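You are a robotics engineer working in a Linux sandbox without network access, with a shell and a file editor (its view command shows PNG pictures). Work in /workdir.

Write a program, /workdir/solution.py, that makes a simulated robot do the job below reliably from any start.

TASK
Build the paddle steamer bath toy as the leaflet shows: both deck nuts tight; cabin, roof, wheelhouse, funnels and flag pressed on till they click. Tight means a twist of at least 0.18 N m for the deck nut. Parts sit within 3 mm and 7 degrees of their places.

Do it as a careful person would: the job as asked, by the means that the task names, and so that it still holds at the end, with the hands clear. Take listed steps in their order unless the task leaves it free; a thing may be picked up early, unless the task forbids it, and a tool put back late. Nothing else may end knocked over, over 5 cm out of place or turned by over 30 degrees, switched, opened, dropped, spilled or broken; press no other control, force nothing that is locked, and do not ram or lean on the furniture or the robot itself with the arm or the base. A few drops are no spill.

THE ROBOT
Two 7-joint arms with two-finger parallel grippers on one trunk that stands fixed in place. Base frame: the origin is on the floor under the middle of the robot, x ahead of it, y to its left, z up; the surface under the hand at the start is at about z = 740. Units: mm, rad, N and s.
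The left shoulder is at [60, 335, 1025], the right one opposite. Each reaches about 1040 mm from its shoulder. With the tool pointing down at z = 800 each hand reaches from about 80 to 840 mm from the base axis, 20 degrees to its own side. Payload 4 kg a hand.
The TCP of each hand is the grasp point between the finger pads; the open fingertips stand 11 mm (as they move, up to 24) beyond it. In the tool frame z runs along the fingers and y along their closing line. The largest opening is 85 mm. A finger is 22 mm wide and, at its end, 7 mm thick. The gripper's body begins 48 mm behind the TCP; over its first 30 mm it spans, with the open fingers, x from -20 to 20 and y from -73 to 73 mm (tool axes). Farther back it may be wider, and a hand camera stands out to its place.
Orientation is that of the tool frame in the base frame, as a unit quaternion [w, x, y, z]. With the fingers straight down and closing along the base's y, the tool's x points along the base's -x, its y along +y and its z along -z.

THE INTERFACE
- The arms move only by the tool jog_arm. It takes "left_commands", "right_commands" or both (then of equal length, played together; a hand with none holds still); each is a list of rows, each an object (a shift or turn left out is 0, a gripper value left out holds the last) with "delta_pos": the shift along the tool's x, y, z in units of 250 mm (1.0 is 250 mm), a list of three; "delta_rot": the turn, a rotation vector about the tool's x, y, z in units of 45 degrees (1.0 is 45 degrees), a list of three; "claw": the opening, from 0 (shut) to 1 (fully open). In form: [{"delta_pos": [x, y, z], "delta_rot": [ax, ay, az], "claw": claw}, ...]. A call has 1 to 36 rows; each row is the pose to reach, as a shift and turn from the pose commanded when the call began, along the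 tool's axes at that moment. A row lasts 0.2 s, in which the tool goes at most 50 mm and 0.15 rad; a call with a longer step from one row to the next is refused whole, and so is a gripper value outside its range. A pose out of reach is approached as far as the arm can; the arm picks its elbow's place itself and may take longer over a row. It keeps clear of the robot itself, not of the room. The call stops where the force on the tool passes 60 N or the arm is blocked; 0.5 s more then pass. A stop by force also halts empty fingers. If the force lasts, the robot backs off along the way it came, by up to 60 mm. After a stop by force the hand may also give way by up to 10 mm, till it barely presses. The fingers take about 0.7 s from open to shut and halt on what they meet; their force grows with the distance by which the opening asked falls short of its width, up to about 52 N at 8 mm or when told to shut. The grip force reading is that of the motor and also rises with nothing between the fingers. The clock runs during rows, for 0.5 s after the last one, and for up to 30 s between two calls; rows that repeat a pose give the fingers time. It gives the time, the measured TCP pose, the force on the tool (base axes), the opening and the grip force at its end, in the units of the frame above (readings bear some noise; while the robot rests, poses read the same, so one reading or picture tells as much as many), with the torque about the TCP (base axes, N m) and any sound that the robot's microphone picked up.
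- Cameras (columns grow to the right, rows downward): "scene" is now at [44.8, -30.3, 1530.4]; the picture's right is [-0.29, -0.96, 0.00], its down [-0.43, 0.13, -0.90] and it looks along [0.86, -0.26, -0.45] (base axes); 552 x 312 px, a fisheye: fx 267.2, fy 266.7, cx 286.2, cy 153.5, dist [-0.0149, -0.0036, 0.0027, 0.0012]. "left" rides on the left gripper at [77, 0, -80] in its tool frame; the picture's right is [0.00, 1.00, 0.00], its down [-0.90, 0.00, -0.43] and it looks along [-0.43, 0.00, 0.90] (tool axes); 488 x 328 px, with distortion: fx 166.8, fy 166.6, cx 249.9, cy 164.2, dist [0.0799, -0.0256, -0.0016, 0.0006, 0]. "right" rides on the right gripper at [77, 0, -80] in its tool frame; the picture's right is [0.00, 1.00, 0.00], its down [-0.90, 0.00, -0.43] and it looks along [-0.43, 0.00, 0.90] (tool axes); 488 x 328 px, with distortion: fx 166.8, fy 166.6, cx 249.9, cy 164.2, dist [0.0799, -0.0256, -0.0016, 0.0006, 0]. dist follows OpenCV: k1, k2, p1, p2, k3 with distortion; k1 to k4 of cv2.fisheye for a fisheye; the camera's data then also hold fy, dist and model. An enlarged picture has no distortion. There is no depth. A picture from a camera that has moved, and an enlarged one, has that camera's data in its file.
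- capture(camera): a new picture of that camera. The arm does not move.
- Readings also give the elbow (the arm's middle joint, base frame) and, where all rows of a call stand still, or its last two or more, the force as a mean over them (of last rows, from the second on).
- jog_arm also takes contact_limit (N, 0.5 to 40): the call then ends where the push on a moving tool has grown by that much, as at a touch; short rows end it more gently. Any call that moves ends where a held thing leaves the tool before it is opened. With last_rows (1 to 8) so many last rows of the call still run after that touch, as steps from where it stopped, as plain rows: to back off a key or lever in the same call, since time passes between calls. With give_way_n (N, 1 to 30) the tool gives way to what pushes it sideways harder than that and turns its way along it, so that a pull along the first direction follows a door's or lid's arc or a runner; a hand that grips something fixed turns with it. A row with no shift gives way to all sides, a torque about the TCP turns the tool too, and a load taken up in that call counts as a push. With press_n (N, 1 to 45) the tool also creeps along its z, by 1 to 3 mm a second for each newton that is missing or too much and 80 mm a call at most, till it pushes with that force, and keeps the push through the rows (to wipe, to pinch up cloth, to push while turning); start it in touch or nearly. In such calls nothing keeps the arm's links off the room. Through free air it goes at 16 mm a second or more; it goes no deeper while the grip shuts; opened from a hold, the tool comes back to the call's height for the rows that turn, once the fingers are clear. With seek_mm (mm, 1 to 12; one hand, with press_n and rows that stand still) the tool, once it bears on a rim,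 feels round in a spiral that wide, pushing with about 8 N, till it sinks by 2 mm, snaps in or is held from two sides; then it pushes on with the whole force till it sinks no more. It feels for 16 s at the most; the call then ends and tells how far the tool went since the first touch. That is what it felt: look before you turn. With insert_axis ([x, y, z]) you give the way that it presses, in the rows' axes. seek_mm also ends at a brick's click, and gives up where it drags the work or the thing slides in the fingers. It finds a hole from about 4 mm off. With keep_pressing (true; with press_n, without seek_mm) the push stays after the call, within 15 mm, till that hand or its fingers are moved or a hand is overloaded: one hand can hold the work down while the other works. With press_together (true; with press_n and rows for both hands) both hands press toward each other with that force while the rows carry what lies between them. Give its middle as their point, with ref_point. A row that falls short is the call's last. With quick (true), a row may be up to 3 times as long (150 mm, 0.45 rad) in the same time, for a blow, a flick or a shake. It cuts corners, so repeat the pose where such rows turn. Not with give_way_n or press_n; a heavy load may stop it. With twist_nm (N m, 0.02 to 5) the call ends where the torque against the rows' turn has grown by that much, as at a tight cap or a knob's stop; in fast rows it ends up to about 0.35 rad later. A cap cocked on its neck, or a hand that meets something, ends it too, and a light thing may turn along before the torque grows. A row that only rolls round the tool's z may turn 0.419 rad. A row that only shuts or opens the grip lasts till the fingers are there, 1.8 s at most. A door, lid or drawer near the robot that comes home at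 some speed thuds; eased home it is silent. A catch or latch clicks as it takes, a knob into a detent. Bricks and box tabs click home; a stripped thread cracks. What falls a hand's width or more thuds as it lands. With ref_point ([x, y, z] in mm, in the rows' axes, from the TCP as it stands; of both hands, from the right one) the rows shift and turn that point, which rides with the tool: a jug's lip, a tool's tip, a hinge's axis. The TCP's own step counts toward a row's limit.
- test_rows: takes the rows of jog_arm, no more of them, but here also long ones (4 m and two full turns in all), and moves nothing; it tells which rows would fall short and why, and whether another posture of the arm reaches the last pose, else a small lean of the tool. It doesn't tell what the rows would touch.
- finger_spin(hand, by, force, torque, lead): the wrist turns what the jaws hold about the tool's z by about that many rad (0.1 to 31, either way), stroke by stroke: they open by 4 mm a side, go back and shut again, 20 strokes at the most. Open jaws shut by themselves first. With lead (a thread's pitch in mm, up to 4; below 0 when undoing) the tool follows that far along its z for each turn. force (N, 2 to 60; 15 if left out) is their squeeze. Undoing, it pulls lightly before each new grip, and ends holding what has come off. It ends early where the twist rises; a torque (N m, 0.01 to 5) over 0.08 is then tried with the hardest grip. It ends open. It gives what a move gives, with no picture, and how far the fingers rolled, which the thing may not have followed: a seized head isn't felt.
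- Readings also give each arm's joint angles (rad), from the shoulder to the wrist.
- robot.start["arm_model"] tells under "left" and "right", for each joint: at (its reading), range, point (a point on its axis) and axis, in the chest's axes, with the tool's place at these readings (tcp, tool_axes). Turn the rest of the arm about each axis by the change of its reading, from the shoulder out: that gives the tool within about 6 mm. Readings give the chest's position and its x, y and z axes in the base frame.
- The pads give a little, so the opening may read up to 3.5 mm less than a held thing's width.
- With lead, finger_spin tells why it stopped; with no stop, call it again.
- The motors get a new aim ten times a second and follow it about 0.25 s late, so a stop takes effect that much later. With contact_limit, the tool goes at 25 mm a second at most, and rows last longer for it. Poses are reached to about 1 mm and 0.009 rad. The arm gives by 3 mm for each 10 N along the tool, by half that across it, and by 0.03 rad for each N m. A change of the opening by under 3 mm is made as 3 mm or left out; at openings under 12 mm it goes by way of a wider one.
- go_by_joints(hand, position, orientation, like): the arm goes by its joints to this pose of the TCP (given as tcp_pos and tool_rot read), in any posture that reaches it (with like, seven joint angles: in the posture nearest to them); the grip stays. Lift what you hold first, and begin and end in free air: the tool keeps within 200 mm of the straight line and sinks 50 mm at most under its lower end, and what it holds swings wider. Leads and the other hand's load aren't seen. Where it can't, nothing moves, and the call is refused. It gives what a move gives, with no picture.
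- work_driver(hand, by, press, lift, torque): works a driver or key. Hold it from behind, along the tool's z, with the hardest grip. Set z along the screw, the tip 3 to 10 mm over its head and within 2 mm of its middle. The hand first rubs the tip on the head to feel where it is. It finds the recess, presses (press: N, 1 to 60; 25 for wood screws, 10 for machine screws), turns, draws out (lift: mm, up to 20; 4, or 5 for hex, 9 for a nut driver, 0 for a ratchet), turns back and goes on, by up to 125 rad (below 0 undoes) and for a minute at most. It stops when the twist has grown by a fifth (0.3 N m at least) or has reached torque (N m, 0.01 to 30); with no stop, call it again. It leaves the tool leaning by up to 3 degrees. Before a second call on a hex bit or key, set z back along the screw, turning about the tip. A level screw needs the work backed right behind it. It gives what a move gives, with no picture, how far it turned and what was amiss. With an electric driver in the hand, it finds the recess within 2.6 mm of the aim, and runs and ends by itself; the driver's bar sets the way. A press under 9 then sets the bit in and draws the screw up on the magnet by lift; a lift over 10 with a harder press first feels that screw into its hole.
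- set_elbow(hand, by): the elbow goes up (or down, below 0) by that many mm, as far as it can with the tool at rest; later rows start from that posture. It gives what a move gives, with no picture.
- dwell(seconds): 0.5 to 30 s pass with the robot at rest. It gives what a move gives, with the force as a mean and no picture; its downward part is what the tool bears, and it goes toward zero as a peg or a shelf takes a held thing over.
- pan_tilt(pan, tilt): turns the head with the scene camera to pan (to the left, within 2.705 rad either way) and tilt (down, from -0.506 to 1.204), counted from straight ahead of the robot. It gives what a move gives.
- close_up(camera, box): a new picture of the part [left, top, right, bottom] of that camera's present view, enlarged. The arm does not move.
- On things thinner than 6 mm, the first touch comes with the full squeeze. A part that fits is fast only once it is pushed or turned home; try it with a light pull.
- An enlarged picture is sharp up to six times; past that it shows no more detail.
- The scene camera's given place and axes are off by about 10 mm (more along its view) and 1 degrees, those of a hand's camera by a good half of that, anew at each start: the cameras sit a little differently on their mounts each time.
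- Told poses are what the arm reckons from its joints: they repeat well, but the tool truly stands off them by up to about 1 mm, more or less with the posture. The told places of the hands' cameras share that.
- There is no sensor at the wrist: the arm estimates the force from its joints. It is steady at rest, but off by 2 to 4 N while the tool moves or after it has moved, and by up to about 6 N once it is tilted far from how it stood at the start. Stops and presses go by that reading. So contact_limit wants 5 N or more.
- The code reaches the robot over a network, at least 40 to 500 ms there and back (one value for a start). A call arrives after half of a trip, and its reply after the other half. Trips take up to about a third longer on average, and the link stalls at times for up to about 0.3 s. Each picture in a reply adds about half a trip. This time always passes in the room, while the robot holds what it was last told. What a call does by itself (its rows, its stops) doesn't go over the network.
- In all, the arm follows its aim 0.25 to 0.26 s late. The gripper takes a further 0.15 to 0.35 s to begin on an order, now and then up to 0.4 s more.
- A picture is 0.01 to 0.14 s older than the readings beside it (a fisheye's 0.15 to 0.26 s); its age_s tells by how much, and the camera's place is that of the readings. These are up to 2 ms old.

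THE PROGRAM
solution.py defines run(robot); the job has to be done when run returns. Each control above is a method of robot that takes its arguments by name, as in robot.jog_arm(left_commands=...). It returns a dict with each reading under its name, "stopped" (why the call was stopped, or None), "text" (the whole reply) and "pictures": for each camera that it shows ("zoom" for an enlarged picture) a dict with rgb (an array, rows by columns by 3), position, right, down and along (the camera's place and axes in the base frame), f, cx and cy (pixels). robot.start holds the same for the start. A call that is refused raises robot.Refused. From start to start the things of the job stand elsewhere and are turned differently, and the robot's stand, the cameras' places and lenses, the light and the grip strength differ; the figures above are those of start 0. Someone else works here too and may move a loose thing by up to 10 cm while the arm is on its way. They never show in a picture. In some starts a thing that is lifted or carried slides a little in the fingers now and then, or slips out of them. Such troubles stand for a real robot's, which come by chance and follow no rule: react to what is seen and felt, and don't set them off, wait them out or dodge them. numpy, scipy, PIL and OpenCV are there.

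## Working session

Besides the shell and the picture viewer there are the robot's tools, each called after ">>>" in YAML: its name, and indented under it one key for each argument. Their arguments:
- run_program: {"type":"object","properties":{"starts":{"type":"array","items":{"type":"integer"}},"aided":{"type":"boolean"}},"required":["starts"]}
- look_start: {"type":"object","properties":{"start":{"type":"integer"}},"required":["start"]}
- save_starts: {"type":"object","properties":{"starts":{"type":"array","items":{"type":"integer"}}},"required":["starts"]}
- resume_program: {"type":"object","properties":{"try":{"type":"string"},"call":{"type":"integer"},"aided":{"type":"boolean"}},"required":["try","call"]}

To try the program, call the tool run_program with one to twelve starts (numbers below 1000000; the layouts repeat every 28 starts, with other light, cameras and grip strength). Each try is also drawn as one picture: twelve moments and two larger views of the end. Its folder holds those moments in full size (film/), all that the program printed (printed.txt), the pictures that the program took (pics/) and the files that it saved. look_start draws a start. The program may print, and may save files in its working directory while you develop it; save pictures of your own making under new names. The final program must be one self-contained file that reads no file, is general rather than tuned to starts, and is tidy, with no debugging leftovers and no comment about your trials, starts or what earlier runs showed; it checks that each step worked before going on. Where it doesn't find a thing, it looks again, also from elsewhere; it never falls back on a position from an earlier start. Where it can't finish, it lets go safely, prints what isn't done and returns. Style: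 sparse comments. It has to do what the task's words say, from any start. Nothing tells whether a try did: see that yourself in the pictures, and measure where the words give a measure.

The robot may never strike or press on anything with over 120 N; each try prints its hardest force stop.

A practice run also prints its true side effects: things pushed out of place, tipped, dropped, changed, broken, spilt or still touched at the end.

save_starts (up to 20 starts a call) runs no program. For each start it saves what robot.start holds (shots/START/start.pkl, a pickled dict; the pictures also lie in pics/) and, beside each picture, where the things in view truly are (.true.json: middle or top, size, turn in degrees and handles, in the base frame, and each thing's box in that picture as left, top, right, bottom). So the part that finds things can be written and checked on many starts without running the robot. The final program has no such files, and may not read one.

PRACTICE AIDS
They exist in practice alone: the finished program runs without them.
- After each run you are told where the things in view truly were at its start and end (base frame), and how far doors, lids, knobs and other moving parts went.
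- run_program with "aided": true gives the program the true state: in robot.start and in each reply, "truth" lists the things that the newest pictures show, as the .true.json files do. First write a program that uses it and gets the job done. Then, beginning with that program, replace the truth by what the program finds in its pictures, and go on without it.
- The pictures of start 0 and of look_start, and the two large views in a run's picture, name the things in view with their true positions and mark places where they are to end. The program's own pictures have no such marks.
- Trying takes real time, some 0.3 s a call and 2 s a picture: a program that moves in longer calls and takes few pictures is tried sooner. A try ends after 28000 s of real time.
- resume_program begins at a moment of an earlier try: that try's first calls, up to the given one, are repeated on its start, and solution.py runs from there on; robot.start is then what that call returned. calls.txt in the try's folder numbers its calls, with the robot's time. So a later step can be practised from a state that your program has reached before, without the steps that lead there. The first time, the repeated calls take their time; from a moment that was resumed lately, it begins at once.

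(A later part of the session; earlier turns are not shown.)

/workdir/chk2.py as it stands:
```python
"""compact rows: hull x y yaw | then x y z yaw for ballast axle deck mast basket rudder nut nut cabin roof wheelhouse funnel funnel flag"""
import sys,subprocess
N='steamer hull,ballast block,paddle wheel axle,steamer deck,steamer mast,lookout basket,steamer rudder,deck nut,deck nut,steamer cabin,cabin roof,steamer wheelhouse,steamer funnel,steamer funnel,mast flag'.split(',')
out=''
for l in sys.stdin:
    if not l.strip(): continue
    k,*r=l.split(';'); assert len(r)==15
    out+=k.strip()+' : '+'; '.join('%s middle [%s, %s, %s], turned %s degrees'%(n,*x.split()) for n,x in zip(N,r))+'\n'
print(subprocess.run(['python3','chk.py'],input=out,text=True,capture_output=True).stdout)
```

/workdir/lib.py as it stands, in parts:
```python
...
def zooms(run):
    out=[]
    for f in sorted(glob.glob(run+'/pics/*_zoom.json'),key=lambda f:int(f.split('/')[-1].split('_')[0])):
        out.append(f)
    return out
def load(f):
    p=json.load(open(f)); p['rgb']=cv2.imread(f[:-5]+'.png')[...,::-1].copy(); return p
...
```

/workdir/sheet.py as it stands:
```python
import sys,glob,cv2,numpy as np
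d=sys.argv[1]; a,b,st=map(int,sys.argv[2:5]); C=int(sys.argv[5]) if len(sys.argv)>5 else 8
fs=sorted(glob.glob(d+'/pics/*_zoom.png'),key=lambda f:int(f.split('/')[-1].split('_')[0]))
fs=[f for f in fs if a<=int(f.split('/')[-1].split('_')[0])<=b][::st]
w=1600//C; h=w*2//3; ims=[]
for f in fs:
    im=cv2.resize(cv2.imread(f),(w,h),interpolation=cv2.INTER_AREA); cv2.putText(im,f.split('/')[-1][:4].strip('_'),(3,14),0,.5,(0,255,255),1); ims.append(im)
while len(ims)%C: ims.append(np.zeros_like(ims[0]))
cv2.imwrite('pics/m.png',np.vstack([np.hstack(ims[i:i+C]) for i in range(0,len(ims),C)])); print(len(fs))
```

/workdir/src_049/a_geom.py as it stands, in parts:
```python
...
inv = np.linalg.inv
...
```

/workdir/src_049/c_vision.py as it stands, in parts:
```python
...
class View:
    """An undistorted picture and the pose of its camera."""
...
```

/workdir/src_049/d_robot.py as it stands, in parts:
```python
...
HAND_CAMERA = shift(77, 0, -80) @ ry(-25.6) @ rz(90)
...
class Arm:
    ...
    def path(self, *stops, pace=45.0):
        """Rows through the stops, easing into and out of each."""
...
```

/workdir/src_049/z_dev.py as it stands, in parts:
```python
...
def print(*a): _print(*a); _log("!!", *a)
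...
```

View /workdir/runs/049_start477/film.png

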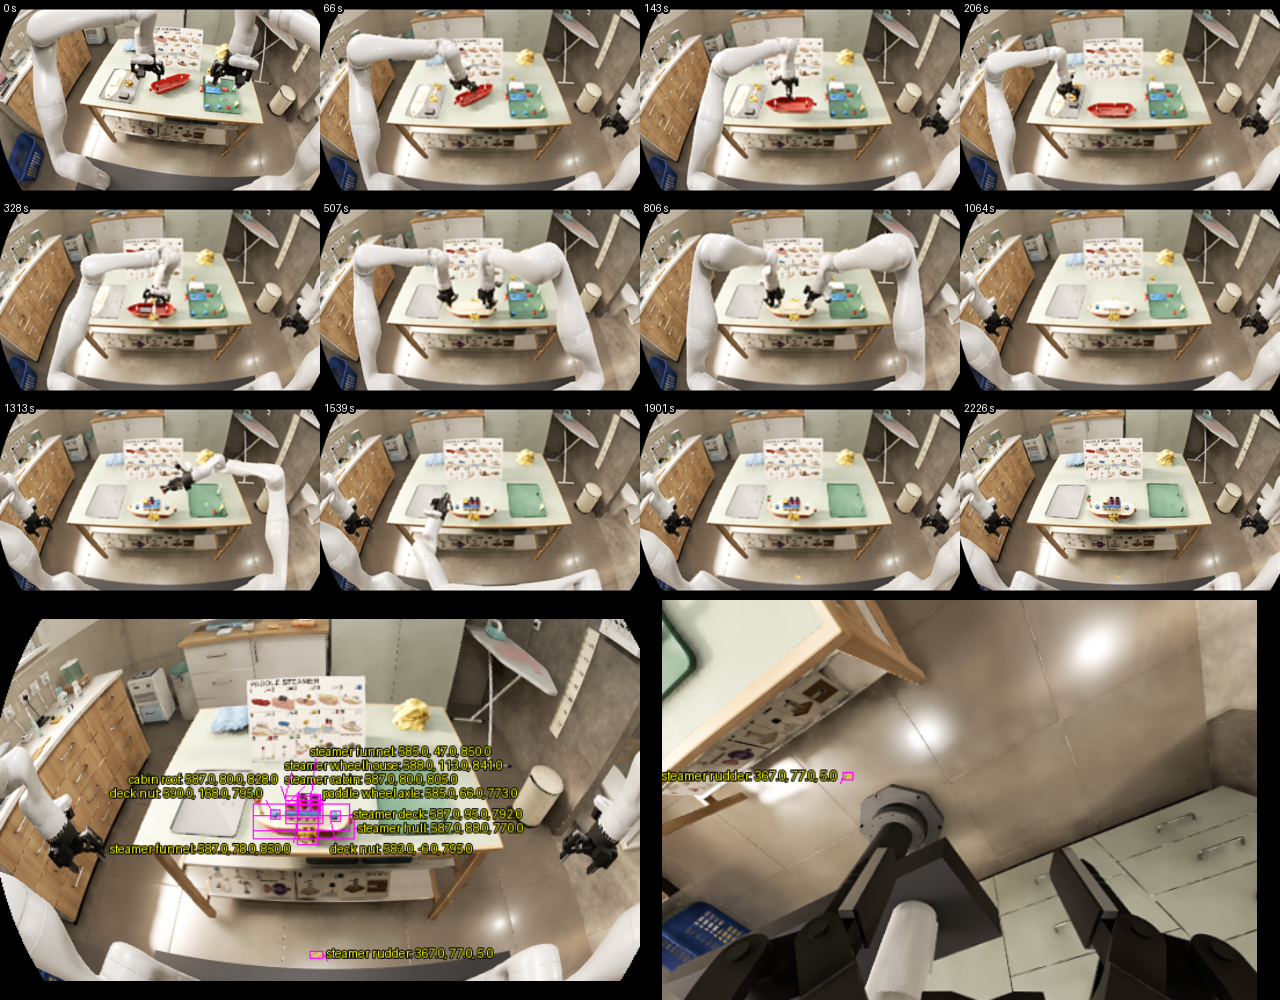

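```bash
cd /workdir && awk '$1>=772 && $1<=800' runs/049_start477/calls.txt | awk '{printf "%s %s %s; ", $1,$2,$4}' | fold -w 220; echo; python3 - <<'E'
import lib; from mock import *
run='/workdir/runs/049_start477'
for f in zooms(run):
    n=int(os.path.basename(f).split('_')[0])
    if 824<=n<=900: p=load(f); print(n,fmt(View(p).told@inv(HAND_CAMERA)), {k:v for k,v in p.items() if k in('time','age_s')})
E
python3 sheet.py runs/049_start477 831 907 1 5; ls runs/049_start477/film
```

```text
772 1587.8 jog_arm; 773 1587.8 close_up; 774 1588.0 close_up; 775 1588.2 close_up; 776 1589.2 test_rows; 777 1595.4 jog_arm; 778 1595.6 test_rows; 779 1600.0 jog_arm; 780 1600.0 close_up; 781 1605.2 jog_arm; 782 1606.4 j
og_arm; 783 1610.2 jog_arm; 784 1610.2 close_up; 785 1611.9 jog_arm; 786 1613.9 jog_arm; 787 1614.0 test_rows; 788 1618.3 jog_arm; 789 1619.3 jog_arm; 790 1620.7 jog_arm; 791 1622.7 jog_arm; 792 1624.6 jog_arm; 793 1624.
8 test_rows; 794 1629.1 jog_arm; 795 1629.2 close_up; 796 1629.4 test_rows; 797 1634.5 jog_arm; 798 1634.6 close_up; 799 1652.6 test_rows; 800 1658.8 jog_arm; 
824 <592.5 207.8 900.1 h 55 180 89> {'age_s': 0.034}
831 <589.8 209.4 946.2 h -93 180 -50> {'age_s': 0.039}
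832 <589.7 209.4 946.2 h -93 180 -51> {'age_s': 0.04}
833 <589.8 209.5 946.2 h -93 180 -50> {'age_s': 0.027}
838 <594.6 -348.2 863.7 h -2 177 154> {'age_s': 0.033}
842 <596.3 -345.3 816.3 h -3 176 179> {'age_s': 0.025}
854 <520.0 -121.1 916.1 h -27 162 24> {'age_s': 0.019}
857 <520.0 -120.8 915.7 h 76 162 25> {'age_s': 0.031}
862 <612.0 -23.3 943.2 h -111 169 -30> {'age_s': 0.028}
863 <612.1 -23.3 943.2 h -111 169 -30> {'age_s': 0.029}
868 <564.0 -49.5 917.0 h -22 162 29> {'age_s': 0.03}
871 <562.8 -48.6 916.1 h 81 162 30> {'age_s': 0.042}
877 <628.9 59.3 919.7 h 87 176 56> {'age_s': 0.029}
882 <635.7 77.3 920.6 h 75 174 84> {'age_s': 0.033}
887 <643.6 77.1 921.1 h 75 157 99> {'age_s': 0.024}
891 <648.5 64.1 871.2 h 75 155 105> {'age_s': 0.038}
898 <519.9 -120.8 916.6 h -27 162 24> {'age_s': 0.046}
19
00_0s.png
01_66s.png
02_143s.png
03_206s.png
04_328s.png
05_507s.png
06_806s.png
07_1064s.png
08_1313s.png
09_1539s.png
10_1901s.png
11_2226s.png
```

View /workdir/pics/m.png

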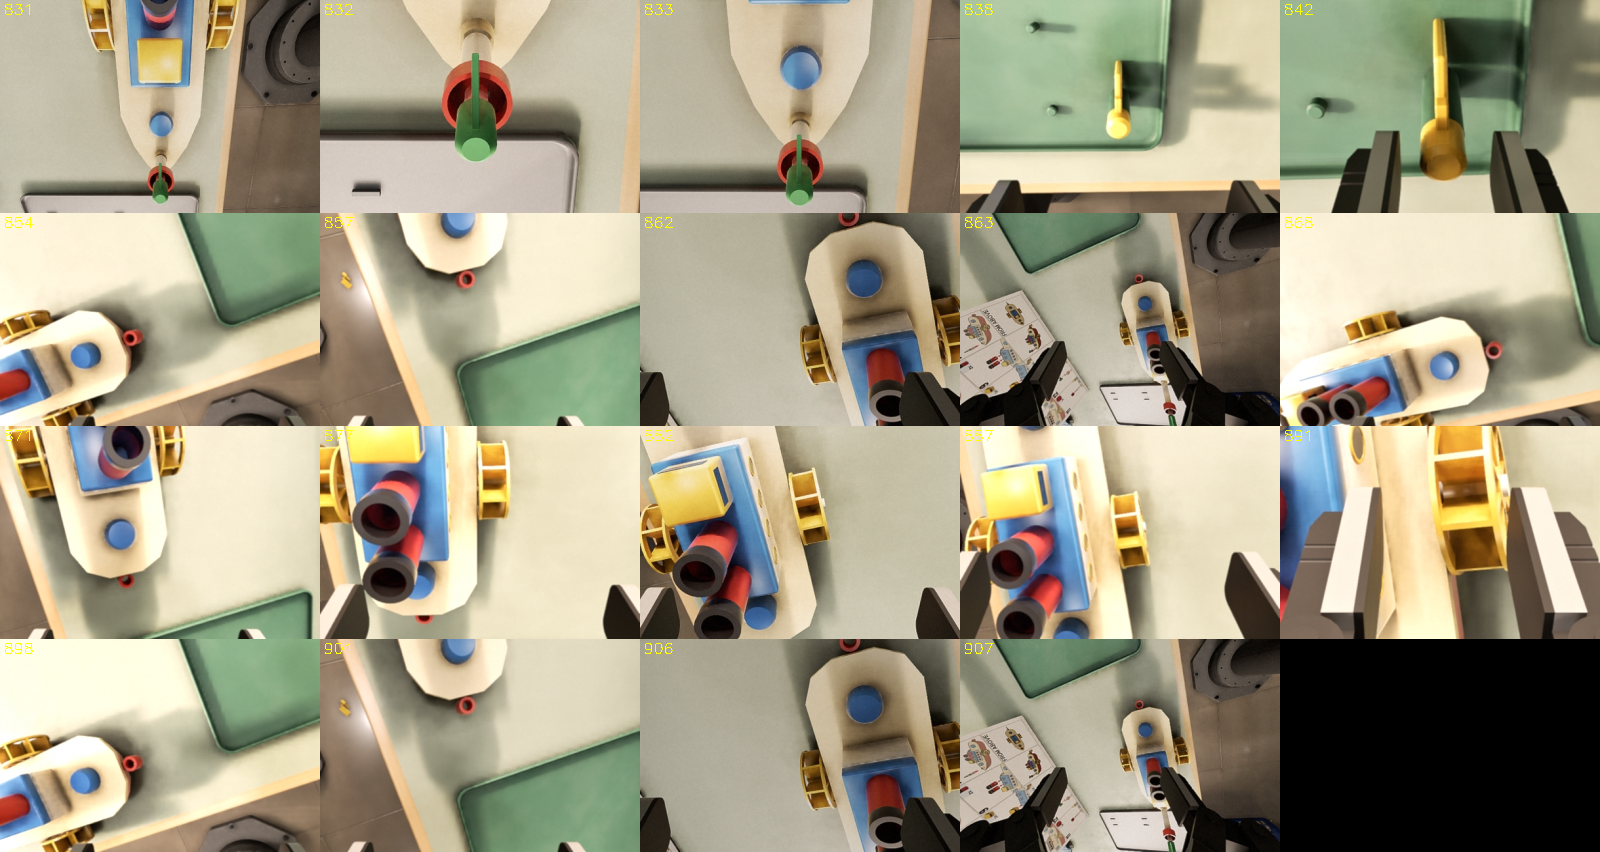

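```bash
cd /workdir && cmp solution.py final_049.py && python3 chk2.py <<'E'
475;584 -59 770 -107;593 -29 758 73;577 -80 773 -107;586 -52 792 -107;620 55 836 -1;620 55 854 -96;539 -205 771 -108;556 -149 795 153;607 17 795 158;582 -66 805 73;582 -66 828 -107;592 -35 841 -106;581 -68 850 177;572 -99 850 -166;617 45 880 -107
503;588 -59 770 -105;596 -29 758 75;583 -80 773 -105;590 -52 792 -105;619 56 836 -49;619 56 854 -104;548 -207 771 -106;564 -150 795 100;608 18 795 -59;586 -67 805 75;586 -67 828 -105;595 -35 841 -105;586 -69 850 -180;578 -100 850 -164;616 46 880 -105
484;647 23 770 -91;647 55 758 89;647 2 773 -91;647 31 792 -91;650 143 836 -19;650 143 854 -148;644 -129 771 -91;645 -71 795 29;648 103 795 88;647 16 805 89;647 16 828 -91;648 49 841 -91;647 14 850 179;646 -18 850 -166;650 133 880 -92
485;596 -34 770 -90;596 -4 758 -91;596 -57 773 -91;597 -27 792 -90;598 86 836 -78;597 86 854 52;595 -187 771 -91;595 -129 795 155;596 45 795 -97;596 -42 805 90;596 -42 828 -91;597 -9 841 -91;596 -44 850 -166;596 -76 850 -165;598 76 880 -90
476;604 25 770 -123;621 51 758 -123;592 6 773 -123;609 31 792 -124;671 124 836 -28;671 124 854 33;521 -103 771 -125;648 92 795 85;553 -54 795 -76;600 19 805 56;600 19 828 -124;619 46 841 56;599 17 850 160;581 -10 850 -173;665 116 880 -124
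478;611 14 770 -121;627 40 758 59;600 -5 773 -121;616 21 792 -121;674 117 836 -96;674 117 854 -142;533 -117 771 -120;563 -66 795 128;652 83 795 -64;609 9 805 -121;609 9 828 -121;626 37 841 59;608 7 850 179;591 -21 850 -165;669 109 880 -122
479;584 129 770 -107;593 158 758 -107;578 107 773 -107;587 136 792 -107;620 243 836 137;620 244 854 53;539 -17 771 -107;607 205 795 114;557 39 795 -171;582 122 805 -107;582 122 828 -107;592 154 841 73;582 120 850 -152;572 90 850 -167;617 234 880 -107
E
```

```text
475  14 parts; worst 1.8 mm (steamer wheelhouse), 1.3 deg (steamer wheelhouse)
503  14 parts; worst 2.1 mm (steamer wheelhouse), 1.0 deg (steamer rudder)
484  14 parts; worst 1.2 mm (ballast block), 0.7 deg (mast flag)
485  14 parts; worst 2.1 mm (steamer wheelhouse), 0.5 deg (ballast block)
476  14 parts; worst 1.5 mm (steamer wheelhouse), 1.5 deg (steamer rudder)
478  14 parts; worst 2.4 mm (mast flag), 1.1 deg (steamer rudder)
479  14 parts; worst 1.6 mm (lookout basket), 0.2 deg (ballast block)
```

>>> run_program:
  starts: [480,481,482,483,486,487,488,489]

```text
start 480: the program ran to its end; ended at 2014 s after 1011 calls; force stops 0; side effects: none; picture: runs/050_start480/film.png
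truly, at the start (base frame, mm): steamer hull middle [683.0, -6.0, 770.0], turned 39.0 degrees; ballast block middle [610.0, 209.0, 757.0], turned 174.0 degrees; paddle wheel axle middle [733.0, 235.0, 773.0], turned -93.0 degrees; steamer deck middle [693.0, 349.0, 754.0], turned -3.0 degrees; steamer mast middle [725.0, -448.0, 793.0], turned -90.0 degrees; lookout basket middle [694.0, -448.0, 751.0], turned -93.0 degrees; steamer rudder middle [575.0, -407.0, 750.0], turned 40.0 degrees; deck nut middle [584.0, -193.0, 748.0], turned 115.0 degrees; deck nut middle [566.0, -304.0, 752.0], turned -171.0 degrees; steamer cabin middle [788.0, -308.0, 762.0], turned -90.0 degrees; cabin roof middle [705.0, -308.0, 754.0], turned -90.0 degrees; steamer wheelhouse middle [874.0, -327.0, 753.0], turned -33.0 degrees; steamer funnel middle [635.0, -278.0, 766.0], turned -90.0 degrees; steamer funnel middle [719.0, -399.0, 755.0], turned -172.0 degrees; mast flag middle [676.0, -395.0, 748.0], turned -153.0 degrees; green toy tray middle [685.0, -360.0, 760.0], turned -90.0 degrees
truly, at the end (base frame, mm): steamer hull middle [615.0, 11.0, 770.0], turned -121.0 degrees; ballast block middle [631.0, 38.0, 758.0], turned 59.0 degrees; paddle wheel axle middle [603.0, -8.0, 773.0], turned -121.0 degrees; steamer deck middle [619.0, 18.0, 792.0], turned -122.0 degrees; steamer mast middle [678.0, 113.0, 836.0], turned -83.0 degrees; lookout basket middle [677.0, 112.0, 854.0], turned -95.0 degrees; steamer rudder middle [692.0, -329.0, 749.0], turned -145.0 degrees; deck nut middle [656.0, 80.0, 795.0], turned -11.0 degrees; deck nut middle [566.0, -69.0, 795.0], turned -27.0 degrees; steamer cabin middle [611.0, 5.0, 805.0], turned 58.0 degrees; cabin roof middle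 [611.0, 5.0, 828.0], turned -122.0 degrees; steamer wheelhouse middle [628.0, 33.0, 841.0], turned 58.0 degrees; steamer funnel middle [610.0, 3.0, 850.0], turned -121.0 degrees; steamer funnel middle [593.0, -24.0, 850.0], turned -176.0 degrees; mast flag middle [672.0, 104.0, 880.0], turned -121.0 degrees
Trying again: go_by_joints was refused: it found no way there; nothing moved
Trying again: go_by_joints was refused: it found no way there; nothing moved
Trying again: go_by_joints was refused: it found no way there; nothing moved
Trying again: go_by_joints was refused: it found no way there; nothing moved
Trying again: the fingers missed the rudder
Trying again: go_by_joints was refused: it found no way there; nothing moved
Trying again: go_by_joints was refused: it found no way there; nothing moved
Stopped: go_by_joints was refused: it found no way there; nothing moved. Not done: rudder, last check of the catches.

start 481: the program ran to its end; ended at 2068 s after 843 calls; force stops 0; side effects: none; picture: runs/050_start481/film.png
truly, at the start (base frame, mm): steamer hull middle [680.0, 125.0, 770.0], turned 33.0 degrees; ballast block middle [600.0, 371.0, 757.0], turned -86.0 degrees; paddle wheel axle middle [748.0, 380.0, 773.0], turned -86.0 degrees; steamer deck middle [694.0, 489.0, 754.0], turned 4.0 degrees; steamer mast middle [725.0, -298.0, 793.0], turned -90.0 degrees; lookout basket middle [577.0, -244.0, 751.0], turned -90.0 degrees; steamer rudder middle [679.0, -287.0, 749.0], turned -132.0 degrees; deck nut middle [595.0, -44.0, 748.0], turned -94.0 degrees; deck nut middle [776.0, -298.0, 752.0], turned 81.0 degrees; steamer cabin middle [788.0, -158.0, 762.0], turned -90.0 degrees; cabin roof middle [705.0, -158.0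, 754.0], turned -90.0 degrees; steamer wheelhouse middle [866.0, -224.0, 753.0], turned -7.0 degrees; steamer funnel middle [619.0, -254.0, 755.0], turned -103.0 degrees; steamer funnel middle [735.0, -240.0, 755.0], turned -62.0 degrees; mast flag middle [687.0, -85.0, 750.0], turned -98.0 degrees; grey toy tray middle [699.0, 437.0, 745.0], turned -86.0 degrees
truly, at the end (base frame, mm): steamer hull middle [604.0, 156.0, 770.0], turned -121.0 degrees; ballast block middle [620.0, 183.0, 758.0], turned -121.0 degrees; paddle wheel axle middle [593.0, 138.0, 773.0], turned -121.0 degrees; steamer deck middle [609.0, 163.0, 792.0], turned -121.0 degrees; steamer mast middle [666.0, 259.0, 836.0], turned -176.0 degrees; lookout basket middle [666.0, 259.0, 854.0], turned -119.0 degrees; steamer rudder middle [526.0, 26.0, 771.0], turned -121.0 degrees; deck nut middle [556.0, 76.0, 795.0], turned -53.0 degrees; deck nut middle [645.0, 225.0, 795.0], turned 33.0 degrees; steamer cabin middle [601.0, 150.0, 805.0], turned -121.0 degrees; cabin roof middle [601.0, 150.0, 828.0], turned -121.0 degrees; steamer wheelhouse middle [618.0, 178.0, 841.0], turned 59.0 degrees; steamer funnel middle [583.0, 121.0, 850.0], turned -176.0 degrees; steamer funnel middle [600.0, 148.0, 850.0], turned 148.0 degrees; mast flag middle [661.0, 250.0, 880.0], turned -120.0 degrees
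The steamer is built.

start 482: the program ran to its end; ended at 2198 s after 906 calls; force stops 0; side effects: none; picture: runs/050_start482/film.png
truly, at the start (base frame, mm): steamer hull middle [673.0, 36.0, 770.0], turned 139.0 degrees; ballast block middle [576.0, 270.0, 757.0], turned -33.0 degrees; paddle wheel axle middle [700.0, 282.0, 773.0], turned -91.0 degrees; steamer deck middle [656.0, 395.0, 754.0], turned -1.0 degrees; steamer mast middle [714.0, -405.0, 793.0], turned -92.0 degrees; lookout basket middle [603.0, -217.0, 751.0], turned 68.0 degrees; steamer rudder middle [661.0, -401.0, 749.0], turned -158.0 degrees; deck nut middle [595.0, -290.0, 752.0], turned 172.0 degrees; deck nut middle [575.0, -141.0, 748.0], turned -142.0 degrees; steamer cabin middle [782.0, -267.0, 762.0], turned -92.0 degrees; cabin roof middle [699.0, -264.0, 754.0], turned -92.0 degrees; steamer wheelhouse middle [868.0, -277.0, 753.0], turned -78.0 degrees; steamer funnel middle [658.0, -161.0, 751.0], turned 92.0 degrees; steamer funnel middle [750.0, -373.0, 755.0], turned 16.0 degrees; mast flag middle [716.0, -361.0, 748.0], turned -88.0 degrees; grey toy tray middle [656.0, 343.0, 745.0], turned -91.0 degrees
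truly, at the end (base frame, mm): steamer hull middle [615.0, 76.0, 770.0], turned -122.0 degrees; ballast block middle [631.0, 103.0, 758.0], turned 58.0 degrees; paddle wheel axle middle [603.0, 58.0, 773.0], turned -121.0 degrees; steamer deck middle [620.0, 83.0, 792.0], turned -122.0 degrees; steamer mast middle [679.0, 178.0, 836.0], turned 176.0 degrees; lookout basket middle [679.0, 178.0, 854.0], turned 51.0 degrees; steamer rudder middle [535.0, -53.0, 771.0], turned -122.0 degrees; deck nut middle [566.0, -4.0, 795.0], turned 113.0 degrees; deck nut middle [657.0, 144.0, 795.0], turned 136.0 degrees; steamer cabin middle [612.0, 70.0, 805.0], turned -122.0 degrees; cabin roof middle [612.0, 70.0, 828.0], turned -122.0 degrees; steamer wheelhouse middle [629.0, 98.0, 841.0], turned -122.0 degrees; steamer funnel middle [594.0, 42.0, 850.0], turned -166.0 degrees; steamer funnel middle [611.0, 69.0, 850.0], turned 152.0 degrees; mast flag middle [674.0, 170.0, 880.0], turned -122.0 degrees
Trying again: the right arm stopped in row 22 (right hand): the held thing left the tool; the commanded pose is now the measured one
The steamer is built.

start 483: the program ran to its end; ended at 1986 s after 934 calls; force stops 0; side effects: none; picture: runs/050_start483/film.png
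truly, at the start (base frame, mm): steamer hull middle [676.0, 31.0, 770.0], turned 178.0 degrees; ballast block middle [583.0, 174.0, 753.0], turned 72.0 degrees; paddle wheel axle middle [728.0, 278.0, 773.0], turned -87.0 degrees; steamer deck middle [676.0, 387.0, 754.0], turned 3.0 degrees; steamer mast middle [725.0, -398.0, 793.0], turned -90.0 degrees; lookout basket middle [590.0, -311.0, 751.0], turned 160.0 degrees; steamer rudder middle [598.0, -396.0, 771.0], turned 0.0 degrees; deck nut middle [577.0, -228.0, 752.0], turned -90.0 degrees; deck nut middle [582.0, -145.0, 748.0], turned 34.0 degrees; steamer cabin middle [788.0, -258.0, 762.0], turned -90.0 degrees; cabin roof middle [705.0, -258.0, 754.0], turned -90.0 degrees; steamer wheelhouse middle [793.0, -370.0, 757.0], turned -90.0 degrees; steamer funnel middle [674.0, -368.0, 755.0], turned 65.0 degrees; steamer funnel middle [625.0, -207.0, 755.0], turned 88.0 degrees; mast flag middle [642.0, -152.0, 744.0], turned 89.0 degrees; green toy tray middle [685.0, -310.0, 760.0], turned -90.0 degrees
truly, at the end (base frame, mm): steamer hull middle [629.0, 40.0, 770.0], turned -120.0 degrees; ballast block middle [644.0, 67.0, 758.0], turned -120.0 degrees; paddle wheel axle middle [618.0, 20.0, 773.0], turned -120.0 degrees; steamer deck middle [633.0, 47.0, 792.0], turned -120.0 degrees; steamer mast middle [689.0, 143.0, 836.0], turned -79.0 degrees; lookout basket middle [689.0, 143.0, 854.0], turned -132.0 degrees; steamer rudder middle [553.0, -92.0, 771.0], turned -120.0 degrees; deck nut middle [669.0, 109.0, 795.0], turned 141.0 degrees; deck nut middle [582.0, -42.0, 795.0], turned 77.0 degrees; steamer cabin middle [626.0, 34.0, 805.0], turned -120.0 degrees; cabin roof middle [626.0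, 34.0, 828.0], turned -120.0 degrees; steamer wheelhouse middle [642.0, 62.0, 841.0], turned -120.0 degrees; steamer funnel middle [625.0, 32.0, 850.0], turned 176.0 degrees; steamer funnel middle [608.0, 4.0, 850.0], turned -166.0 degrees; mast flag middle [685.0, 135.0, 880.0], turned -120.0 degrees
Trying again: the rudder doesn't line up
The steamer is built.

start 486: the program ran to its end; ended at 1616 s after 790 calls; force stops 0; side effects: none; picture: runs/050_start486/film.png
truly, at the start (base frame, mm): steamer hull middle [702.0, -10.0, 770.0], turned -92.0 degrees; ballast block middle [572.0, 209.0, 757.0], turned 89.0 degrees; paddle wheel axle middle [731.0, 236.0, 773.0], turned -85.0 degrees; steamer deck middle [676.0, 343.0, 754.0], turned 5.0 degrees; steamer mast middle [725.0, -448.0, 793.0], turned -90.0 degrees; lookout basket middle [591.0, -313.0, 751.0], turned 180.0 degrees; steamer rudder middle [596.0, -378.0, 749.0], turned -117.0 degrees; deck nut middle [665.0, -453.0, 752.0], turned -133.0 degrees; deck nut middle [576.0, -259.0, 752.0], turned -108.0 degrees; steamer cabin middle [788.0, -308.0, 762.0], turned -90.0 degrees; cabin roof middle [705.0, -308.0, 754.0], turned -90.0 degrees; steamer wheelhouse middle [781.0, -395.0, 757.0], turned 147.0 degrees; steamer funnel middle [640.0, -206.0, 751.0], turned 146.0 degrees; steamer funnel middle [635.0, -334.0, 766.0], turned -90.0 degrees; mast flag middle [650.0, -390.0, 755.0], turned 0.0 degrees; grey toy tray middle [681.0, 292.0, 745.0], turned -85.0 degrees
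truly, at the end (base frame, mm): steamer hull middle [609.0, -6.0, 770.0], turned -109.0 degrees; ballast block middle [619.0, 23.0, 758.0], turned 71.0 degrees; paddle wheel axle middle [601.0, -27.0, 773.0], turned -109.0 degrees; steamer deck middle [612.0, 2.0, 792.0], turned -109.0 degrees; steamer mast middle [648.0, 108.0, 836.0], turned -121.0 degrees; lookout basket middle [649.0, 108.0, 854.0], turned 163.0 degrees; steamer rudder middle [560.0, -151.0, 771.0], turned -108.0 degrees; deck nut middle [634.0, 70.0, 795.0], turned -159.0 degrees; deck nut middle [578.0, -95.0, 795.0], turned 146.0 degrees; steamer cabin middle [607.0, -13.0, 805.0], turned 71.0 degrees; cabin roof middle [607.0, -13.0, 828.0], turned -109.0 degrees; steamer wheelhouse middle [618.0, 19.0, 841.0], turned -109.0 degrees; steamer funnel middle [596.0, -45.0, 850.0], turned -169.0 degrees; steamer funnel middle [606.0, -15.0, 850.0], turned 56.0 degrees; mast flag middle [645.0, 98.0, 880.0], turned -109.0 degrees
The steamer is built.

start 487: the program ran to its end; ended at 1621 s after 757 calls; force stops 0; side effects: none; picture: runs/050_start487/film.png
truly, at the start (base frame, mm): steamer hull middle [715.0, -34.0, 770.0], turned 79.0 degrees; ballast block middle [612.0, 237.0, 757.0], turned -59.0 degrees; paddle wheel axle middle [747.0, 216.0, 773.0], turned -91.0 degrees; steamer deck middle [703.0, 329.0, 754.0], turned -1.0 degrees; steamer mast middle [725.0, -448.0, 793.0], turned -90.0 degrees; lookout basket middle [595.0, -410.0, 751.0], turned 11.0 degrees; steamer rudder middle [598.0, -446.0, 771.0], turned 0.0 degrees; deck nut middle [574.0, -187.0, 748.0], turned -78.0 degrees; deck nut middle [577.0, -336.0, 752.0], turned -90.0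 degrees; steamer cabin middle [788.0, -308.0, 762.0], turned -90.0 degrees; cabin roof middle [705.0, -308.0, 754.0], turned -90.0 degrees; steamer wheelhouse middle [862.0, -385.0, 753.0], turned 117.0 degrees; steamer funnel middle [731.0, -401.0, 755.0], turned 4.0 degrees; steamer funnel middle [635.0, -334.0, 766.0], turned -90.0 degrees; mast flag middle [650.0, -390.0, 755.0], turned 0.0 degrees; green toy tray middle [685.0, -360.0, 760.0], turned -90.0 degrees
truly, at the end (base frame, mm): steamer hull middle [628.0, -11.0, 770.0], turned -78.0 degrees; ballast block middle [621.0, 19.0, 758.0], turned -78.0 degrees; paddle wheel axle middle [633.0, -32.0, 773.0], turned -78.0 degrees; steamer deck middle [627.0, -3.0, 792.0], turned -78.0 degrees; steamer mast middle [604.0, 106.0, 836.0], turned -65.0 degrees; lookout basket middle [603.0, 106.0, 854.0], turned 168.0 degrees; steamer rudder middle [661.0, -159.0, 771.0], turned -77.0 degrees; deck nut middle [611.0, 67.0, 795.0], turned 9.0 degrees; deck nut middle [648.0, -103.0, 795.0], turned 29.0 degrees; steamer cabin middle [630.0, -18.0, 805.0], turned -78.0 degrees; cabin roof middle [630.0, -18.0, 828.0], turned -78.0 degrees; steamer wheelhouse middle [623.0, 14.0, 841.0], turned 103.0 degrees; steamer funnel middle [638.0, -51.0, 850.0], turned -168.0 degrees; steamer funnel middle [631.0, -20.0, 850.0], turned -136.0 degrees; mast flag middle [606.0, 96.0, 880.0], turned -77.0 degrees
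The steamer is built.

start 488: the program ran to its end; ended at 1651 s after 803 calls; force stops 0; side effects: none; picture: runs/050_start488/film.png
truly, at the start (base frame, mm): steamer hull middle [686.0, 28.0, 770.0], turned -169.0 degrees; ballast block middle [587.0, 217.0, 753.0], turned 107.0 degrees; paddle wheel axle middle [691.0, 354.0, 773.0], turned 78.0 degrees; steamer deck middle [679.0, 448.0, 754.0], turned -7.0 degrees; steamer mast middle [725.0, -348.0, 793.0], turned -90.0 degrees; lookout basket middle [577.0, -294.0, 751.0], turned -90.0 degrees; steamer rudder middle [598.0, -346.0, 771.0], turned 0.0 degrees; deck nut middle [584.0, -124.0, 748.0], turned 72.0 degrees; deck nut middle [580.0, -212.0, 752.0], turned -60.0 degrees; steamer cabin middle [788.0, -208.0, 762.0], turned -90.0 degrees; cabin roof middle [705.0, -208.0, 754.0], turned -90.0 degrees; steamer wheelhouse middle [915.0, -261.0, 753.0], turned -74.0 degrees; steamer funnel middle [740.0, -125.0, 751.0], turned -96.0 degrees; steamer funnel middle [690.0, -303.0, 755.0], turned -168.0 degrees; mast flag middle [682.0, -110.0, 744.0], turned -27.0 degrees; grey toy tray middle [673.0, 396.0, 745.0], turned -97.0 degrees
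truly, at the end (base frame, mm): steamer hull middle [612.0, 49.0, 770.0], turned -122.0 degrees; ballast block middle [629.0, 76.0, 758.0], turned -123.0 degrees; paddle wheel axle middle [601.0, 30.0, 773.0], turned 58.0 degrees; steamer deck middle [617.0, 57.0, 792.0], turned -123.0 degrees; steamer mast middle [678.0, 151.0, 836.0], turned -146.0 degrees; lookout basket middle [678.0, 151.0, 854.0], turned -36.0 degrees; steamer rudder middle [530.0, -79.0, 771.0], turned -123.0 degrees; deck nut middle [655.0, 117.0, 795.0], turned -161.0 degrees; deck nut middle [562.0, -30.0, 795.0], turned -9.0 degrees; steamer cabin middle [609.0, 44.0, 805.0], turned -123.0 degrees; cabin roof middle [609.0, 44.0, 828.0], turned -123.0 degrees; steamer wheelhouse middle [627.0, 72.0, 841.0], turned -123.0 degrees; steamer funnel middle [608.0, 42.0, 850.0], turned 131.0 degrees; steamer funnel middle [590.0, 16.0, 850.0], turned -167.0 degrees; mast flag middle [673.0, 142.0, 880.0], turned -123.0 degrees
The steamer is built.

start 489: the program ran to its end; ended at 1732 s after 828 calls; force stops 0; side effects: none; picture: runs/050_start489/film.png
truly, at the start (base frame, mm): steamer hull middle [746.0, -97.0, 770.0], turned 124.0 degrees; ballast block middle [564.0, 174.0, 757.0], turned -85.0 degrees; paddle wheel axle middle [712.0, 184.0, 773.0], turned -85.0 degrees; steamer deck middle [657.0, 292.0, 754.0], turned 5.0 degrees; steamer mast middle [725.0, -498.0, 793.0], turned -90.0 degrees; lookout basket middle [688.0, -488.0, 751.0], turned 133.0 degrees; steamer rudder middle [613.0, -504.0, 749.0], turned -14.0 degrees; deck nut middle [580.0, -358.0, 752.0], turned 9.0 degrees; deck nut middle [585.0, -261.0, 748.0], turned 178.0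 degrees; steamer cabin middle [788.0, -358.0, 762.0], turned -90.0 degrees; cabin roof middle [705.0, -358.0, 754.0], turned -90.0 degrees; steamer wheelhouse middle [869.0, -397.0, 753.0], turned 7.0 degrees; steamer funnel middle [702.0, -441.0, 755.0], turned 28.0 degrees; steamer funnel middle [635.0, -384.0, 766.0], turned -90.0 degrees; mast flag middle [624.0, -426.0, 748.0], turned 35.0 degrees; green toy tray middle [685.0, -410.0, 760.0], turned -90.0 degrees
truly, at the end (base frame, mm): steamer hull middle [621.0, -73.0, 770.0], turned -77.0 degrees; ballast block middle [614.0, -43.0, 758.0], turned -77.0 degrees; paddle wheel axle middle [625.0, -94.0, 773.0], turned -77.0 degrees; steamer deck middle [619.0, -66.0, 792.0], turned -77.0 degrees; steamer mast middle [595.0, 43.0, 836.0], turned -46.0 degrees; lookout basket middle [594.0, 43.0, 854.0], turned -91.0 degrees; steamer rudder middle [655.0, -222.0, 771.0], turned -77.0 degrees; deck nut middle [603.0, 5.0, 795.0], turned 87.0 degrees; deck nut middle [642.0, -165.0, 795.0], turned -11.0 degrees; steamer cabin middle [623.0, -81.0, 805.0], turned -77.0 degrees; cabin roof middle [623.0, -81.0, 828.0], turned -77.0 degrees; steamer wheelhouse middle [615.0, -49.0, 841.0], turned 103.0 degrees; steamer funnel middle [630.0, -114.0, 850.0], turned 178.0 degrees; steamer funnel middle [623.0, -83.0, 850.0], turned -81.0 degrees; mast flag middle [597.0, 33.0, 880.0], turned -77.0 degrees
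The steamer is built.
```

```bash
cd /workdir; head -3 runs/050_start480/calls.txt; awk '$1>=790' runs/050_start480/calls.txt | sed 's/jog_arm/j/; s/close_up/C/; s/test_rows/t/; s/go_by_joints/GBJ/' | awk '{$3=""; printf "%s; ", $0}' | fold -w 220; echo; python3 - <<'E'
import lib; from mock import *
run='/workdir/runs/050_start480'
for f in zooms(run)[-48:]:
    n=int(os.path.basename(f).split('_')[0])
    p=load(f); t=View(p).told@inv(HAND_CAMERA); print(n,fmt(t))
E
ls runs/050_start480/film
```

```text
1 1.2 s pan_tilt
2 8.6 s go_by_joints
3 15.8 s go_by_joints
790 1581.2  j; 791 1583.2  j; 792 1583.3  t; 793 1590.3  j; 794 1590.3  C; 795 1591.8  j; 796 1595.9  j; 797 1597.3  j; 798 1599.2  j; 799 1600.6  j; 800 1600.7  C; 801 1602.7  t; 802 1610.4  j; 803 1613.0  j; 804 1613.0
  C; 805 1616.4  j; 806 1617.5  j; 807 1621.7  j; 808 1621.8  C; 809 1623.5  j; 810 1624.8  j; 811 1626.8  j; 812 1627.0  t; 813 1630.4  j; 814 1631.5  j; 815 1633.5  j; 816 1633.6  t; 817 1638.7  j; 818 1646.3  j; 819 1
647.4  j; 820 1647.5  C; 821 1649.0  j; 822 1653.1  j; 823 1654.5  j; 824 1656.5  j; 825 1658.2  j; 826 1659.9  j; 827 1659.9  C; 828 1663.1  j; 829 1664.3  j; 830 1668.0  j; 831 1668.1  C; 832 1669.8  j; 833 1671.7  j; 
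834 1671.9  t; 835 1675.3  j; 836 1676.4  j; 837 1678.4  j; 838 1678.5  t; 839 1683.4  j; 840 1691.0  j; 841 1692.2  j; 842 1692.2  C; 843 1693.7  j; 844 1697.8  j; 845 1699.6  j; 846 1701.6  j; 847 1703.4  j; 848 1706.7
  j; 849 1706.7  C; 850 1711.5  j; 851 1712.6  j; 852 1716.8  j; 853 1716.8  C; 854 1718.5  j; 855 1720.5  j; 856 1720.7  t; 857 1724.1  j; 858 1725.2  j; 859 1727.1  j; 860 1727.2  t; 861 1732.4  j; 862 1739.9  j; 863 1
741.1  j; 864 1741.1  C; 865 1742.6  j; 866 1746.8  j; 867 1748.6  j; 868 1750.5  j; 869 1752.3  j; 870 1755.7  j; 871 1755.7  C; 872 1760.6  j; 873 1761.8  j; 874 1765.5  j; 875 1765.6  C; 876 1767.0  j; 877 1769.0  j; 
878 1769.2  t; 879 1772.6  j; 880 1773.7  j; 881 1775.7  j; 882 1775.8  t; 883 1780.7  j; 884 1788.3  j; 885 1789.4  j; 886 1789.5  C; 887 1791.0  j; 888 1795.1  j; 889 1796.5  j; 890 1798.5  j; 891 1800.0  j; 892 1802.1
  t; 893 1809.8  j; 894 1811.0  j; 895 1811.0  C; 896 1815.8  j; 897 1816.9  j; 898 1820.7  j; 899 1820.8  C; 900 1822.3  j; 901 1824.2  j; 902 1824.3  t; 903 1827.5  j; 904 1827.5  C; 905 1828.8  j; 906 1833.0  j; 907 1
834.4  j; 908 1836.4  j; 909 1838.2  j; 910 1838.2  C; 911 1839.6  t; 912 1847.3  j; 913 1848.7  j; 914 1848.9  C; 915 1851.9  j; 916 1853.0  j; 917 1857.3  j; 918 1857.3  C; 919 1859.0  j; 920 1860.3  j; 921 1862.3  j; 
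922 1864.2  j; 923 1867.1  j; 924 1867.2  C; 925 1870.1  j; 926 1871.7  j; 927 1875.4  j; 928 1875.5  C; 929 1877.1  j; 930 1879.1  j; 931 1879.2  t; 932 1882.8  j; 933 1884.0  j; 934 1885.9  j; 935 1886.0  t; 936 1891.4
  j; 937 1898.9  j; 938 1900.1  j; 939 1900.1  C; 940 1901.4  j; 941 1905.6  j; 942 1906.9  j; 943 1908.9  j; 944 1910.7  j; 945 1913.9  j; 946 1914.0  C; 947 1918.5  j; 948 1919.6  j; 949 1923.8  j; 950 1923.8  C; 951 1
926.1  j; 952 1928.1  j; 953 1928.3  t; 954 1931.8  j; 955 1933.0  j; 956 1934.9  j; 957 1935.0  t; 958 1940.4  j; 959 1947.9  j; 960 1949.1  j; 961 1949.2  C; 962 1950.6  j; 963 1954.9  j; 964 1956.2  j; 965 1958.2  j; 
966 1959.9  j; 967 1963.3  j; 968 1963.4  C; 969 1968.2  j; 970 1969.4  j; 971 1973.2  j; 972 1973.2  C; 973 1974.9  j; 974 1976.8  j; 975 1977.0  t; 976 1980.6  j; 977 1981.7  j; 978 1983.7  j; 979 1983.7  t; 980 1989.1
  j; 981 1996.7  j; 982 1997.8  j; 983 1997.9  C; 984 1999.4  j; 985 2003.6  j; 986 2005.0  j; 987 2006.9  j; 988 2008.7  j; 989 2008.8  t; 990 2014.0  j; 
792 <658.1 119.9 899.5 h -159 89 -24>
797 <657.5 120.1 929.6 h -151 90 -24>
798 <657.5 120.1 929.6 h -152 90 -24>
799 <657.5 120.2 929.6 h -152 90 -24>
800 <657.5 120.1 929.6 h -152 90 -24>
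801 <657.5 120.2 929.6 h -151 90 -24>
806 <677.0 109.9 949.4 h 41 180 8>
807 <676.9 109.9 949.5 h 41 180 7>
808 <676.9 109.9 949.5 h 41 180 7>
813 <678.7 111.4 899.6 h 42 179 177>
820 <676.6 109.9 946.2 h -121 179 16>
821 <676.6 109.9 946.2 h -121 179 16>
822 <676.6 109.9 946.2 h -121 179 16>
825 <676.9 110.6 973.5 h -120 180 -130>
835 <678.0 112.2 961.1 h -120 180 88>
836 <678.0 112.2 961.1 h -120 180 88>
837 <678.0 112.2 961.1 h -120 180 88>
842 <574.3 -407.8 823.0 h -20 172 68>
846 <578.2 -407.1 773.6 h -21 172 68>
851 <685.1 -332.6 821.2 h 111 171 37>
858 <684.7 -333.7 822.5 h 111 170 30>
862 <695.8 -366.1 822.1 h -99 170 80>
866 <694.7 -362.2 770.7 h -99 170 80>
881 <694.4 -364.2 822.6 h -99 170 79>
888 <695.2 -360.1 824.2 h -99 180 151>
892 <694.2 -359.8 771.2 h -98 180 16>
907 <694.9 -361.3 823.3 h -99 180 -21>
914 <695.0 -363.6 822.3 h -98 170 79>
918 <694.1 -363.6 770.8 h -99 170 79>
932 <695.3 -364.6 822.8 h -99 170 81>
939 <695.8 -362.2 823.3 h -99 180 -3>
943 <696.2 -361.4 771.8 h -100 180 -4>
958 <696.1 -363.1 823.6 h -99 179 -57>
967 <696.4 -362.5 823.0 h 81 180 7>
971 <699.8 -364.3 772.1 h 81 180 8>
976 <715.5 -347.7 820.3 h 125 180 48>
982 <713.7 -347.6 822.9 h 125 178 37>
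986 <717.8 -352.0 822.8 h -56 170 122>
990 <714.4 -349.6 771.0 h -56 170 124>
997 <715.4 -351.5 822.7 h -56 170 124>
1001 <716.1 -344.5 771.9 h -54 180 35>
1015 <717.0 -345.8 822.8 h -54 180 21>
1022 <718.2 -347.9 820.8 h -54 170 125>
1026 <718.9 -348.2 770.7 h -54 170 126>
1040 <718.6 -349.2 822.4 h -54 170 124>
1047 <715.8 -346.1 823.5 h -54 179 -6>
1052 <717.6 -345.0 771.4 h -54 180 -77>
1066 <716.6 -347.0 823.1 h -54 180 58>
00_0s.png
01_60s.png
02_126s.png
03_209s.png
04_297s.png
05_480s.png
06_683s.png
07_998s.png
08_1166s.png
09_1438s.png
10_1683s.png
11_2014s.png
```

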